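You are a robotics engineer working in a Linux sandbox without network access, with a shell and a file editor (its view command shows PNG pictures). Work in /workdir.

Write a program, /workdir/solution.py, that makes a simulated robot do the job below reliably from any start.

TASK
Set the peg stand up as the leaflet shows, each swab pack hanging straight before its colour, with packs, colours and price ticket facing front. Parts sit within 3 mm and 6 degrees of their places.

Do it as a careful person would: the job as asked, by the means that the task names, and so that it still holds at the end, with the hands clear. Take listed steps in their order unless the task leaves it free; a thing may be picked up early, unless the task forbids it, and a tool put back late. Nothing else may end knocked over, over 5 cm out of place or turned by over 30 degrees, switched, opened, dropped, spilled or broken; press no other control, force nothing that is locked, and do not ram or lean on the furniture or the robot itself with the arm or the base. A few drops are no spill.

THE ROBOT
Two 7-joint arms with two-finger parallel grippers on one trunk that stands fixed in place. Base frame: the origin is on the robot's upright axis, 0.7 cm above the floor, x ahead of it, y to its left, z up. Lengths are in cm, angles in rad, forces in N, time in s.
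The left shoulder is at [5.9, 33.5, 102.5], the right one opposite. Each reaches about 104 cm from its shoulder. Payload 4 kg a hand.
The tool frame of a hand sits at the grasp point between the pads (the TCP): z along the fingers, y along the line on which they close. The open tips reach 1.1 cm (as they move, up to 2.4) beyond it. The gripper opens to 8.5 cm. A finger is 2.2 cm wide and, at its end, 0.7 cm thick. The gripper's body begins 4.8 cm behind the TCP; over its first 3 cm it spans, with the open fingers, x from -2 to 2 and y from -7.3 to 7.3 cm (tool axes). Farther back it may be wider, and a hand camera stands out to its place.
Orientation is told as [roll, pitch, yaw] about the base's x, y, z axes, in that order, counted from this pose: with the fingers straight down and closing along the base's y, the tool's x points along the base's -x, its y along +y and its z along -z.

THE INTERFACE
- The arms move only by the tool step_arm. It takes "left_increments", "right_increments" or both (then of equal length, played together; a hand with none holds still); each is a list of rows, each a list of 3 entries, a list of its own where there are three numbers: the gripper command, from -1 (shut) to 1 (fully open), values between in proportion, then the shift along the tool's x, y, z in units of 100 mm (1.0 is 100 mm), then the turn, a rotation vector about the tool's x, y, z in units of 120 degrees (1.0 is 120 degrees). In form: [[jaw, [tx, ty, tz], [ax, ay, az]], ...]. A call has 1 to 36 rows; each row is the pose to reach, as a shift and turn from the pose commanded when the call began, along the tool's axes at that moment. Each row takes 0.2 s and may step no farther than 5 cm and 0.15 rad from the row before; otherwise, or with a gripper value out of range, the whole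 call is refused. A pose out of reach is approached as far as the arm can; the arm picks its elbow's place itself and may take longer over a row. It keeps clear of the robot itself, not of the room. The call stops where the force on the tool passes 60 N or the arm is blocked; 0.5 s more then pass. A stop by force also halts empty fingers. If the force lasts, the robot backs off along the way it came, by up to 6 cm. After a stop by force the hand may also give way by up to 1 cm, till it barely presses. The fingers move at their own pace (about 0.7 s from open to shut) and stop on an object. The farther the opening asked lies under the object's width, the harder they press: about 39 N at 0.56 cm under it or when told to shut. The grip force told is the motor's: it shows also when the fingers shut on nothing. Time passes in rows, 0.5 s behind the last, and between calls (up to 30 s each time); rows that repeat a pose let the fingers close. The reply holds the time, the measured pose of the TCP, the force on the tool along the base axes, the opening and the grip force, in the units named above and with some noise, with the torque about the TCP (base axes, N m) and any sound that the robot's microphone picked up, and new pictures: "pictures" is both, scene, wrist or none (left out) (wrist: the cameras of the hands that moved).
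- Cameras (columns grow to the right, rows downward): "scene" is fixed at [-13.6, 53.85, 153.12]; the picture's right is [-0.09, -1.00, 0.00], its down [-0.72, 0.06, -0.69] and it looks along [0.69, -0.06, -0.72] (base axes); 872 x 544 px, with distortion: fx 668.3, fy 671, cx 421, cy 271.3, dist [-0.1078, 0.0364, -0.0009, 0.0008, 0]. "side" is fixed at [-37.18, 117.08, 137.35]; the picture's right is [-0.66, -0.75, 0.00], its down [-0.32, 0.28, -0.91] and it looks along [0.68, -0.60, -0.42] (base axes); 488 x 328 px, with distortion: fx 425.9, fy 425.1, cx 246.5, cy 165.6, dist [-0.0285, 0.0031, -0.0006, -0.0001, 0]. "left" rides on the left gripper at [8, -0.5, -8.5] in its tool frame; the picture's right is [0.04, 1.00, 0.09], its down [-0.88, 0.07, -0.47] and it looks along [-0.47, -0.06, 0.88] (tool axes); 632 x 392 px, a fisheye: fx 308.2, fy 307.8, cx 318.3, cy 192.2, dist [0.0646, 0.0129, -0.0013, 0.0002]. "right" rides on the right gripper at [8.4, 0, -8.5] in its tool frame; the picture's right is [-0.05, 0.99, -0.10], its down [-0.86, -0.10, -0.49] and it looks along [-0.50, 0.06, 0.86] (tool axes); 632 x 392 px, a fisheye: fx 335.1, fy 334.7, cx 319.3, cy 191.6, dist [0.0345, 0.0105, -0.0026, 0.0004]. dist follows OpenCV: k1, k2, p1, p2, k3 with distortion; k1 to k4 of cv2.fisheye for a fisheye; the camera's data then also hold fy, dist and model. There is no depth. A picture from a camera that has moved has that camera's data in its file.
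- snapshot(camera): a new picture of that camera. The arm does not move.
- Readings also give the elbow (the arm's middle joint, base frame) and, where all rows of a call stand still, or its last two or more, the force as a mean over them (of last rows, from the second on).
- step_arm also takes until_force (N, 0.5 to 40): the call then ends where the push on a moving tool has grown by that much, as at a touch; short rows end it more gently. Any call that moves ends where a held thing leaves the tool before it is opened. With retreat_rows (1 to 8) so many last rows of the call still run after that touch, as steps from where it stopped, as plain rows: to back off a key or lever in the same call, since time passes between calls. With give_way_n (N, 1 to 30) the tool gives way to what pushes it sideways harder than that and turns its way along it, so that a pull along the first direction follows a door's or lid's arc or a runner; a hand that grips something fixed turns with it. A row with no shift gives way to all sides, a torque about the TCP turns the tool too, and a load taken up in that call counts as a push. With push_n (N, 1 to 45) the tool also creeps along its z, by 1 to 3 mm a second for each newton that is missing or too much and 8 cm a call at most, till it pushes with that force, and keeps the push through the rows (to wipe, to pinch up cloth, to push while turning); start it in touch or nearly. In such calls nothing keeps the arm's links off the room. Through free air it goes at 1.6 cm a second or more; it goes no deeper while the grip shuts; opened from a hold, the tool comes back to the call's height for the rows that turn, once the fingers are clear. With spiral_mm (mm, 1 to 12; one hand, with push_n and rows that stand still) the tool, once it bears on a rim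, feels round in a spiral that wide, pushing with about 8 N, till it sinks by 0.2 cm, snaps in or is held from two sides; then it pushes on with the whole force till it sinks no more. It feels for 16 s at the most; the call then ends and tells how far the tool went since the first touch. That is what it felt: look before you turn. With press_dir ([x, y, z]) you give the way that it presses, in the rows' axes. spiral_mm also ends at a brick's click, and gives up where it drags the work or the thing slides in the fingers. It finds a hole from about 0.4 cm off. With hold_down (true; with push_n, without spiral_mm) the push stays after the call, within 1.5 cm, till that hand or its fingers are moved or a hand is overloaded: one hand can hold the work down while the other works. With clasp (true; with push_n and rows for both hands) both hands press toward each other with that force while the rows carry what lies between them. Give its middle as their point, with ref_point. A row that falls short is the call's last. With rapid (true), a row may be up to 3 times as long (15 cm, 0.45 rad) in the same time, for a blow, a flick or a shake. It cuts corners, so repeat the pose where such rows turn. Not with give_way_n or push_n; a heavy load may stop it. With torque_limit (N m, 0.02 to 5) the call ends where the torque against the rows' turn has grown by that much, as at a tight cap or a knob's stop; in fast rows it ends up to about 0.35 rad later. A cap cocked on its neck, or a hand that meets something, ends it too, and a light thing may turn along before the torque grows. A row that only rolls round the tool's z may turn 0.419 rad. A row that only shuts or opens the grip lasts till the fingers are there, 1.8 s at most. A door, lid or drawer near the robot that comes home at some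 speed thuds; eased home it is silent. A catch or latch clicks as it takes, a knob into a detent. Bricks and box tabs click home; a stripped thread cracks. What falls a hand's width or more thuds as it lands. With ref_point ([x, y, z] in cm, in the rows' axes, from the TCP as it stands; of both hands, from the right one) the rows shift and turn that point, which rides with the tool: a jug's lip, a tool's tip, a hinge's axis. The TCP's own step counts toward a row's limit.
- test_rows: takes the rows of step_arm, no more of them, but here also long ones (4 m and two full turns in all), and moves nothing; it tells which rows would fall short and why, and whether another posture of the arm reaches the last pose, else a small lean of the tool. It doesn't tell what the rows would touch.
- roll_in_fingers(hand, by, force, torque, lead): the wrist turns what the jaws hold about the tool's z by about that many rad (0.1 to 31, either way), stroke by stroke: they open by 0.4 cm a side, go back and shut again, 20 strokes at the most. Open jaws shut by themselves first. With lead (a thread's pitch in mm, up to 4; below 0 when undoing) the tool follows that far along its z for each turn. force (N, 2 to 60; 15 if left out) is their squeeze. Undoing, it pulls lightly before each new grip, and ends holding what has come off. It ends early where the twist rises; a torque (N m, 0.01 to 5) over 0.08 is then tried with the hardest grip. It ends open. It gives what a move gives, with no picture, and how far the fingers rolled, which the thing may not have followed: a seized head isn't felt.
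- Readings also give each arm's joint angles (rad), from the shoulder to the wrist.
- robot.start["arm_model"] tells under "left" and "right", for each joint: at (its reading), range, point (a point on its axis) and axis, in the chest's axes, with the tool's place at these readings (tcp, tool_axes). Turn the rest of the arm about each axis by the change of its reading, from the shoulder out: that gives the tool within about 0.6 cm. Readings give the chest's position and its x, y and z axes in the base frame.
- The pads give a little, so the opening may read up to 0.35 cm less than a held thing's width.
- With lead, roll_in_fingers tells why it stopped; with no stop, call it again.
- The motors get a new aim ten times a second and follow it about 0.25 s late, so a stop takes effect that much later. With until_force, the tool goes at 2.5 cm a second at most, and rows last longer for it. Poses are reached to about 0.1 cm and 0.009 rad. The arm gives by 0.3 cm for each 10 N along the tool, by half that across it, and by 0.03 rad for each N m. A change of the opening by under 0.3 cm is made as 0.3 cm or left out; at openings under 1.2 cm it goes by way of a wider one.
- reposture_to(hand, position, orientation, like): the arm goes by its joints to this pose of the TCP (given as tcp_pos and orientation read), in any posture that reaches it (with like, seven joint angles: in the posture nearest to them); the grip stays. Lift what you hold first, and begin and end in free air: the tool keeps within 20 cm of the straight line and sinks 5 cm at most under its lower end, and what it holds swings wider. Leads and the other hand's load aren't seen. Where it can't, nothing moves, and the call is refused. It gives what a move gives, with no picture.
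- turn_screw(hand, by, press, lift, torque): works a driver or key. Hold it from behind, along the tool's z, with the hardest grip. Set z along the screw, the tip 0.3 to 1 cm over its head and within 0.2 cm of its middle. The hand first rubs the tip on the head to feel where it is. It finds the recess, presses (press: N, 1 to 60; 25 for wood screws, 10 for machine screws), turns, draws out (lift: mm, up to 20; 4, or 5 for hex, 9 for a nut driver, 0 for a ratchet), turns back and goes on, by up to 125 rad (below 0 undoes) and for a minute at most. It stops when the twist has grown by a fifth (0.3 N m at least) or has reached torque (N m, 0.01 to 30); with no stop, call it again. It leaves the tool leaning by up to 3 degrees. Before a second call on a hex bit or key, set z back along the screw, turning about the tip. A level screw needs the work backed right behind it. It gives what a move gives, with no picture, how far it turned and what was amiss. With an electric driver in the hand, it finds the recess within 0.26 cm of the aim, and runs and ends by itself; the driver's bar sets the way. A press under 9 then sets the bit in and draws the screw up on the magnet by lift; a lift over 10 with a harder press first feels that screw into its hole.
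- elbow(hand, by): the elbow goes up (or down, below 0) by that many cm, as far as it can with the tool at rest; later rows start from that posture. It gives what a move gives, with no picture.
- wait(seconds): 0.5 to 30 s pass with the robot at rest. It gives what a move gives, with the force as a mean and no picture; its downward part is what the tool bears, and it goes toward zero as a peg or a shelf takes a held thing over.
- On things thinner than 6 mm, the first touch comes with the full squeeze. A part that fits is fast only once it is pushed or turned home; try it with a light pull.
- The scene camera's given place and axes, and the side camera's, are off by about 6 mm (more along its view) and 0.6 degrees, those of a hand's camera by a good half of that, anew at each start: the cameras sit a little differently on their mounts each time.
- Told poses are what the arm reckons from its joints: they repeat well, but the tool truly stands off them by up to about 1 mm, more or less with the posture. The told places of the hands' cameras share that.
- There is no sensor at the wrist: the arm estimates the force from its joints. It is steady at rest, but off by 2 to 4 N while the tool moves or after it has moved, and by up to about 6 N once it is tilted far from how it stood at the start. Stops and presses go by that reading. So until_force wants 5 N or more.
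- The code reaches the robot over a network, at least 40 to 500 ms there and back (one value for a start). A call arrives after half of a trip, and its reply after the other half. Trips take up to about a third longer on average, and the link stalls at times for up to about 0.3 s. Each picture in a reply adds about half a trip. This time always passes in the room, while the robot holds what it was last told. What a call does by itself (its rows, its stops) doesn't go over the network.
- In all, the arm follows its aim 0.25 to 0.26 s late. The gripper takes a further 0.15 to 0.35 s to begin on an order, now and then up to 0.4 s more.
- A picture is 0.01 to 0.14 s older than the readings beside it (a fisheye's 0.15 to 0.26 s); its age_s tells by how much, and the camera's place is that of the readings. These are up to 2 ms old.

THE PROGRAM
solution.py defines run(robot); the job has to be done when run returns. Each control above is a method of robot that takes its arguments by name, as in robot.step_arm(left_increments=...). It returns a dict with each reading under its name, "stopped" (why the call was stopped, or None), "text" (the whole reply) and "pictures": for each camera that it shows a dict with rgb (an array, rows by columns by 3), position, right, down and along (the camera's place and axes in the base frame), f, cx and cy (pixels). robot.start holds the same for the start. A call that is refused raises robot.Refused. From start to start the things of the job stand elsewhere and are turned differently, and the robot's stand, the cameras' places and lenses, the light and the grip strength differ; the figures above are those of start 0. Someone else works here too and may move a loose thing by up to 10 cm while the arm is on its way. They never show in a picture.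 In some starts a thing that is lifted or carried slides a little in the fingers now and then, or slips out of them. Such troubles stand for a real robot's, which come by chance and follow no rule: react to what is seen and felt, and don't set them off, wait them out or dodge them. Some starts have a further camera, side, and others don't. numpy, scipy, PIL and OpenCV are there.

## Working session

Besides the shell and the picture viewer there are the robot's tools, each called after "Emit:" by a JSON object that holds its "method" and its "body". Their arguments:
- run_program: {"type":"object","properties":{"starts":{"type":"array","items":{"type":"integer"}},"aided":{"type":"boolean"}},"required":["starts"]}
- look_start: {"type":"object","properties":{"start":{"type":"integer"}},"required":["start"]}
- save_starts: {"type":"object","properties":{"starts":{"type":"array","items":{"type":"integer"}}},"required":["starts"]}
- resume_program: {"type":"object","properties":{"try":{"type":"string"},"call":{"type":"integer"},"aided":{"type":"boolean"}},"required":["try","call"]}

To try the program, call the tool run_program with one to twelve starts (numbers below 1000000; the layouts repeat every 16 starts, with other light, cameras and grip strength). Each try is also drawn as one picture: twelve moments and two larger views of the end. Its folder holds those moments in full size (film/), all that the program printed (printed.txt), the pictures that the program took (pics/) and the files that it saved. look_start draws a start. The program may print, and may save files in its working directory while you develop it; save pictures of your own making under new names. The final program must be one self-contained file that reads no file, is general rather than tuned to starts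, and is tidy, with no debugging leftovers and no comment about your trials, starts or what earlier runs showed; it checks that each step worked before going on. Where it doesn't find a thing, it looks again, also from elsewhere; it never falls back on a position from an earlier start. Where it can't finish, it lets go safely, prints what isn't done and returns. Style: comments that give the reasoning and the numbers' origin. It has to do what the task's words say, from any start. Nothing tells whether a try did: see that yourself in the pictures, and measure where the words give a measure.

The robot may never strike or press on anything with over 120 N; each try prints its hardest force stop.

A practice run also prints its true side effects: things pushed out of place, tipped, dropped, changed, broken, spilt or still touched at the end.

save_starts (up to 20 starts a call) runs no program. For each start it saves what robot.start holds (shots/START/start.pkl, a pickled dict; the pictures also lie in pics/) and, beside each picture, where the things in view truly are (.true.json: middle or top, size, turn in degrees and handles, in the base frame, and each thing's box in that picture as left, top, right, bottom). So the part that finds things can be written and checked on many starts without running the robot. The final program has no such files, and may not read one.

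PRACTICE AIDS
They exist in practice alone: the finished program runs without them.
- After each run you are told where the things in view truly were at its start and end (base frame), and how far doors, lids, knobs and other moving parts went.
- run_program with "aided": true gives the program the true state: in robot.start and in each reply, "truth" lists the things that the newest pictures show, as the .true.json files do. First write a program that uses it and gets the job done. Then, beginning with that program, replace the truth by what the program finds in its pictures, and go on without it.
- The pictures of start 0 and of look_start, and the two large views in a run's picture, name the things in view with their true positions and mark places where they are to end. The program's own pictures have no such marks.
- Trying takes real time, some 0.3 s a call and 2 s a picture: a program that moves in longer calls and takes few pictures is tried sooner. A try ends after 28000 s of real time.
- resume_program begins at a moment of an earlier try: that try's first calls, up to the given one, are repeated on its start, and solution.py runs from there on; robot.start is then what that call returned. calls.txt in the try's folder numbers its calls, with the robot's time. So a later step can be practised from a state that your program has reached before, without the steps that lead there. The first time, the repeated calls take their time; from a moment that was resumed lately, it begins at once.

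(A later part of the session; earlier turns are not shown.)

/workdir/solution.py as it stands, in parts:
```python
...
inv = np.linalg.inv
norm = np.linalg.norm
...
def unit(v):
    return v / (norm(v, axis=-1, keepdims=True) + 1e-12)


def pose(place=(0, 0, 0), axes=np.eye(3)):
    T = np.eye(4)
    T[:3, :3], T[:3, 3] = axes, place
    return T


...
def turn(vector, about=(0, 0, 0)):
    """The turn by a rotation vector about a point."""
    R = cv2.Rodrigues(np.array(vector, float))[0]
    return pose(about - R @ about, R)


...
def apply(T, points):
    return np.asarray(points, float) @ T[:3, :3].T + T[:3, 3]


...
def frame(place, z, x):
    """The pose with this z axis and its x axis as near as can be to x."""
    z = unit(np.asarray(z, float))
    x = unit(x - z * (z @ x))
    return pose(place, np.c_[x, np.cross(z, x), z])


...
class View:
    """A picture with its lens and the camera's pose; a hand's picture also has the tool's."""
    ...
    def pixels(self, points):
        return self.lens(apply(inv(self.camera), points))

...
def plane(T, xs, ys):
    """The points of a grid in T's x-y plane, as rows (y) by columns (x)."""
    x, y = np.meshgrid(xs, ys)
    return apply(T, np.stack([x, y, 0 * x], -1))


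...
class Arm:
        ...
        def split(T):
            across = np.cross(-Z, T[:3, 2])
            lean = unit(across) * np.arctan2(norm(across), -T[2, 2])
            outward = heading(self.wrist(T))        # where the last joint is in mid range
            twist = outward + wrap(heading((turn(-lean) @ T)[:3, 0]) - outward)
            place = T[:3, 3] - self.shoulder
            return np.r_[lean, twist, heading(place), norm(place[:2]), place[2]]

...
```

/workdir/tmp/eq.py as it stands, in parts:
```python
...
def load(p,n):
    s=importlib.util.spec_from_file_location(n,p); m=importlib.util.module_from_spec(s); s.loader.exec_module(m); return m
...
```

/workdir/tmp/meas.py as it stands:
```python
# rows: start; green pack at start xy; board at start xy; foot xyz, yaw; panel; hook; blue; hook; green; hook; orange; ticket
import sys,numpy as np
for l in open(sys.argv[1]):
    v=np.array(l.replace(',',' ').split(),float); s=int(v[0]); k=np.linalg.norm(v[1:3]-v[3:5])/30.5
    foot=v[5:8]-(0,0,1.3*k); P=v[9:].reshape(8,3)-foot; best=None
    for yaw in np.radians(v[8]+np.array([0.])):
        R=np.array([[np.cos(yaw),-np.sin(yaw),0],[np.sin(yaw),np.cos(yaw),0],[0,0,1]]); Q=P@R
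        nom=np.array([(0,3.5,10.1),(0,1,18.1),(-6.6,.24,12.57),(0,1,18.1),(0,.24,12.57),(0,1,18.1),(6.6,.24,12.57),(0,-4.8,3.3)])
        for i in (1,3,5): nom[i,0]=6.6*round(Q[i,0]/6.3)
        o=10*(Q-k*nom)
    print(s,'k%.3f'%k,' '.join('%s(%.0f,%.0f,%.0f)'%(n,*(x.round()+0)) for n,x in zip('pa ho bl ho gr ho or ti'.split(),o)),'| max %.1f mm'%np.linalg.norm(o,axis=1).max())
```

```bash
cd /workdir/tmp && cat > m038.txt <<'EOF'
520 68.9 28.0 48.1 47.3 48.1 47.3 73.1 -41 50.2 49.7 81.3 53.2 43.9 88.6 43.5 51.5 83.5 44.0 52.0 88.6 48.1 47.4 83.5 48.6 47.9 88.6 52.7 43.3 83.5 45.1 44.0 74.9
521 68.1 34.2 46.3 53.5 46.3 53.5 74.9 -40 48.5 56.0 83.3 42.2 58.2 90.9 41.7 57.7 85.6 51.8 50.1 90.9 46.6 53.7 85.6 47.0 54.1 90.9 51.3 49.5 85.6 43.4 50.1 76.8
522 65.2 34.9 43.1 53.4 43.2 53.4 74.9 -38.4 45.3 55.9 83.2 38.9 57.9 90.7 38.5 57.4 85.5 48.6 50.2 90.7 43.4 53.5 85.5 43.8 54.0 90.7 48.1 49.6 85.5 40.3 49.8 76.7
523 65.1 29.4 44.9 51.7 44.9 51.7 75.1 -46 47.4 54.1 83.8 50.0 47.7 91.6 40.5 56.6 86.1 41.0 57.1 91.6 45.0 51.8 86.1 45.6 52.3 91.6 49.5 47.2 86.1 41.5 48.5 77.0
524 71.5 21.1 53.4 43.6 53.4 43.6 74.2 -50 55.8 45.8 82.6 54.0 44.2 90.1 49.5 48.5 84.8 58.1 39.4 90.1 53.5 43.8 84.8 50.0 49.0 90.1 57.6 39.0 84.8 49.9 40.7 76.0
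525 62.4 34.2 42.4 54.7 42.5 54.6 74.4 -44 44.7 57.0 82.7 43.1 55.3 90.1 38.2 59.1 84.9 38.7 59.5 90.1 42.6 54.8 84.9 47.5 51.0 90.1 47.0 50.5 84.9 39.4 51.4 76.2
526 66.3 30.8 45.0 50.8 45.1 50.8 73.9 -42 47.3 53.3 82.4 41.0 55.7 89.9 40.6 55.2 84.6 45.7 51.5 89.9 45.2 50.9 84.6 50.4 47.2 89.9 50.0 46.8 84.6 42.0 47.4 75.8
527 65.3 35.0 43.1 53.8 43.2 53.7 74.4 -39 45.3 56.3 82.8 43.7 54.4 90.3 38.4 57.7 85.0 38.9 58.3 90.3 43.4 53.9 85.0 48.6 50.5 90.3 48.2 50.0 85.0 40.3 50.2 76.2
528 72.3 20.5 52.8 43.7 52.8 43.7 73.5 -49 55.4 46.0 82.2 57.8 39.4 90.0 48.6 48.7 84.5 49.2 49.2 90.0 53.0 43.8 84.5 53.5 44.3 90.0 57.3 39.0 84.5 49.2 40.5 75.3
529 71.2 31.2 51.9 53.8 51.9 53.8 74.1 -48 54.5 56.0 82.7 48.3 59.1 90.4 47.8 58.6 85.0 56.9 49.6 90.4 52.1 53.8 85.0 52.6 54.3 90.4 56.4 49.1 85.0 48.4 50.7 76.0
530 69.8 29.4 49.2 50.5 49.2 50.5 73.3 -44 51.5 52.9 81.9 54.3 46.8 89.5 44.7 55.1 84.1 49.8 51.2 89.5 49.3 50.6 84.1 45.2 55.6 89.5 53.8 46.3 84.1 45.9 47.3 75.2
531 72.0 24.3 54.4 46.7 54.4 46.6 73.1 -50.4 56.9 48.7 81.3 51.1 52.0 88.7 50.6 51.6 83.5 55.1 47.2 88.7 54.5 46.7 83.5 59.0 42.5 88.7 58.4 42.0 83.5 51.0 43.8 74.9
EOF
python meas.py m038.txt
cat > sheet.py <<'EOF'
# the latest hand picture from the front of each finished stand, redrawn upright
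import sys,glob,json,cv2,numpy as np
import final_038 as S
tiles=[]
for run,f,only in (('038','m038.txt',None),('036','m036.txt',(515,517,519))):
  for l in open(f):
    v=np.array(l.split(),float); s=int(v[0])
    if only and s not in only: continue
    B=S.pose(v[5:8])@S.turn(np.radians(v[8])*S.Z); c=[]
    for j in sorted(glob.glob('../runs/%s_start%d/pics/*_left.json'%(run,s)))[-16:]:
        d=json.load(open(j)); p=S.apply(S.inv(B),d['position']); c.append((S.unit(p-(0,0,6))[1],j,d))
    _,j,d=min(c,key=lambda x:x[0]); d['rgb']=cv2.imread(j[:-4]+'png'); V=S.View(d); eye=V.camera[:3,3]; t=S.apply(B,(0,-1.5,7.5))
    T=S.frame(t,t-eye,np.cross(t-eye,S.Z)); g=np.linspace(-1,1,300)*np.linalg.norm(t-eye)*.85
    im=cv2.remap(d['rgb'],V.pixels(S.plane(T,g,g)).astype(np.float32),None,cv2.INTER_CUBIC); cv2.putText(im,str(s),(4,18),0,.6,(0,255,255),2); tiles.append(im)
cv2.imwrite('sheet.jpg',np.vstack([np.hstack(tiles[i:i+5]) for i in range(0,15,5)]))
EOF
python sheet.py; cmp ../solution.py final_038.py && cmp ../solution.py ../runs/038_start531/solution.py && echo same
```

```text
520 k0.930 pa(0,-1,0) ho(-1,-2,-1) bl(-1,-1,-1) ho(0,-1,-1) gr(-1,-1,-1) ho(0,-1,-1) or(0,-2,-1) ti(-1,0,-1) | max 2.4 mm
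521 k0.955 pa(1,0,0) ho(1,0,0) bl(1,0,-1) ho(1,0,0) gr(1,1,-1) ho(2,0,0) or(1,-1,-1) ti(0,1,0) | max 1.7 mm
522 k0.945 pa(1,0,0) ho(1,-1,-1) bl(1,0,0) ho(0,-1,-1) gr(1,0,0) ho(1,-1,-1) or(0,-2,0) ti(0,-1,-1) | max 1.7 mm
523 k0.987 pa(0,0,0) ho(-1,-1,-1) bl(-1,0,-1) ho(-1,0,-1) gr(0,-1,-1) ho(1,-1,-1) or(-1,-1,-1) ti(-1,1,-1) | max 1.5 mm
524 k0.947 pa(-1,-1,1) ho(-1,-1,0) bl(0,-1,-1) ho(0,0,0) gr(-1,0,-1) ho(-1,-1,0) or(0,0,-1) ti(0,0,-1) | max 1.7 mm
525 k0.939 pa(-1,0,0) ho(-1,0,-1) bl(0,0,-1) ho(1,-1,-1) gr(-1,0,-1) ho(-1,-1,-1) or(-1,0,-1) ti(0,1,-1) | max 1.5 mm
526 k0.958 pa(0,0,1) ho(0,-1,-1) bl(0,0,-1) ho(0,0,-1) gr(0,-1,-1) ho(0,-1,-1) or(0,1,-1) ti(0,0,0) | max 1.3 mm
527 k0.954 pa(0,0,0) ho(-1,-1,-1) bl(0,-1,-1) ho(1,-1,-1) gr(0,1,-1) ho(-1,0,-1) or(-1,0,-1) ti(-1,0,-1) | max 2.1 mm
528 k0.994 pa(0,0,0) ho(0,0,-2) bl(0,-1,-2) ho(0,-1,-2) gr(1,0,-2) ho(0,-1,-2) or(-1,1,-2) ti(1,0,-2) | max 2.4 mm
529 k0.974 pa(1,0,0) ho(1,-1,-1) bl(1,-1,-1) ho(0,-1,-1) gr(1,-1,-1) ho(1,-1,-1) or(1,0,-1) ti(0,0,0) | max 1.8 mm
530 k0.967 pa(0,-1,1) ho(-1,-1,0) bl(-1,0,-1) ho(-1,0,0) gr(0,-1,-1) ho(0,-1,0) or(-2,-1,-1) ti(-2,0,0) | max 1.9 mm
531 k0.934 pa(0,0,0) ho(-1,0,-1) bl(-1,0,-1) ho(0,0,-1) gr(0,-1,-1) ho(-1,0,-1) or(-1,-1,-1) ti(0,1,-1) | max 1.7 mm
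same
```

View /workdir/tmp/sheet.jpg

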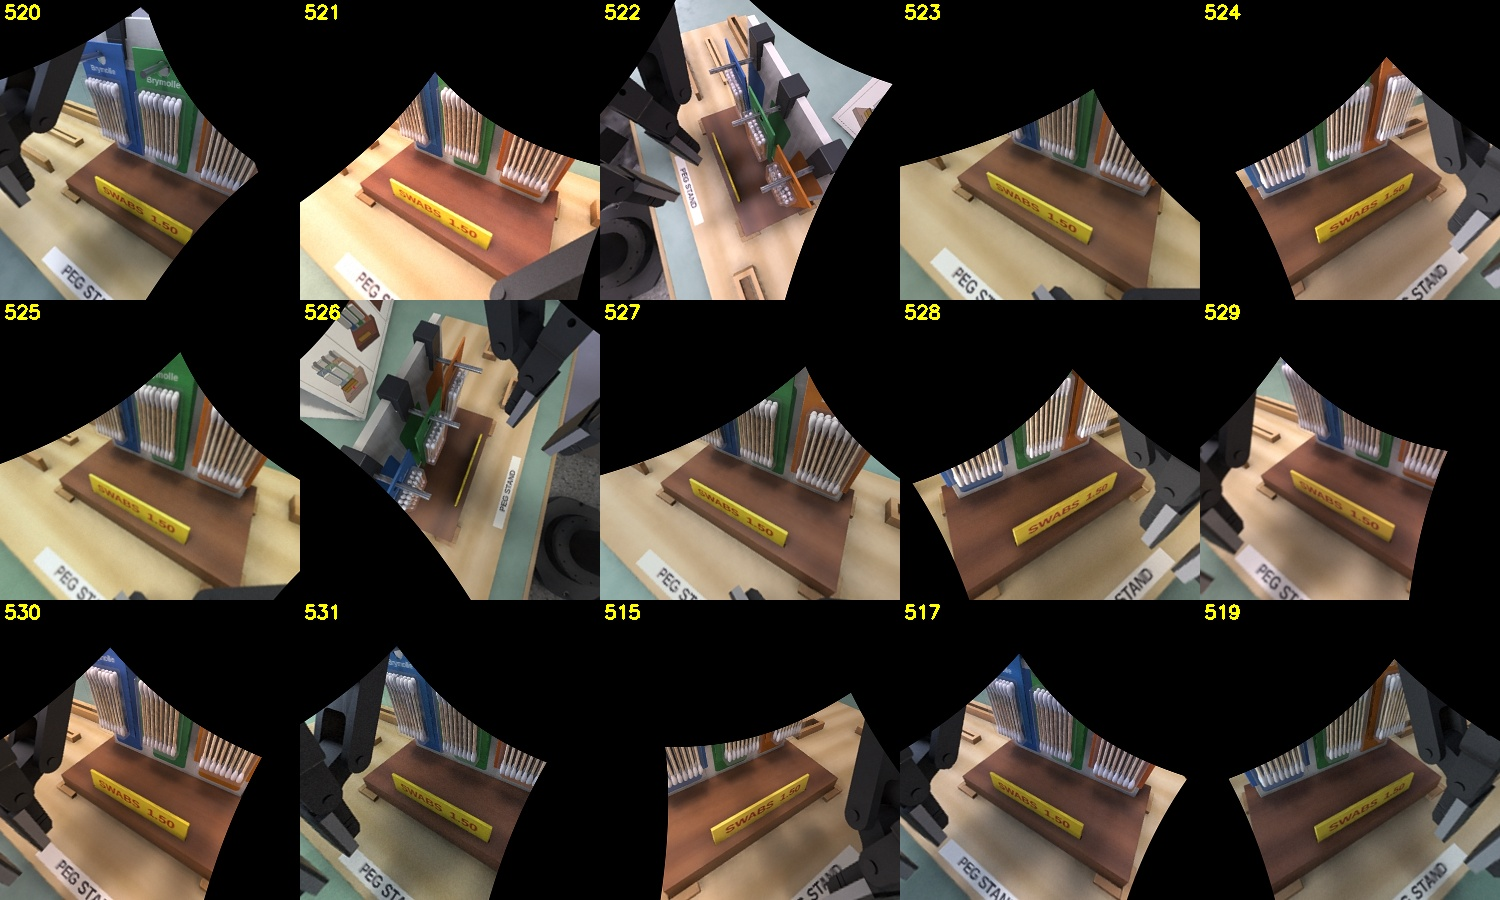

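```bash
cd /workdir/tmp && sed -e "s/(('038','m038.txt',None),('036','m036.txt',(515,517,519)))/(('038','m038.txt',(522,526)),)/" -e 's/\[-16:\]/[-26:]/' -e "s/^cv2.imwrite.*/cv2.imwrite('sheet2.jpg',np.hstack(tiles))/" sheet.py > sheet2.py && python sheet2.py; cmp ../solution.py final_038.py && echo "solution.py is the tried build"
```

```text
solution.py is the tried build
```

View /workdir/tmp/sheet2.jpg

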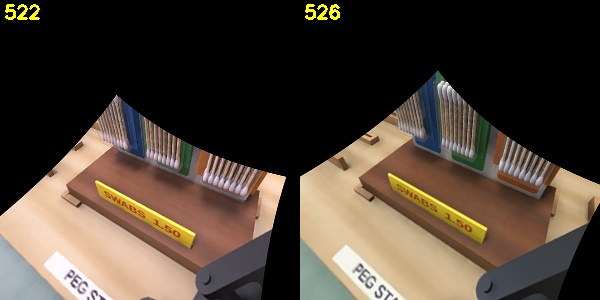

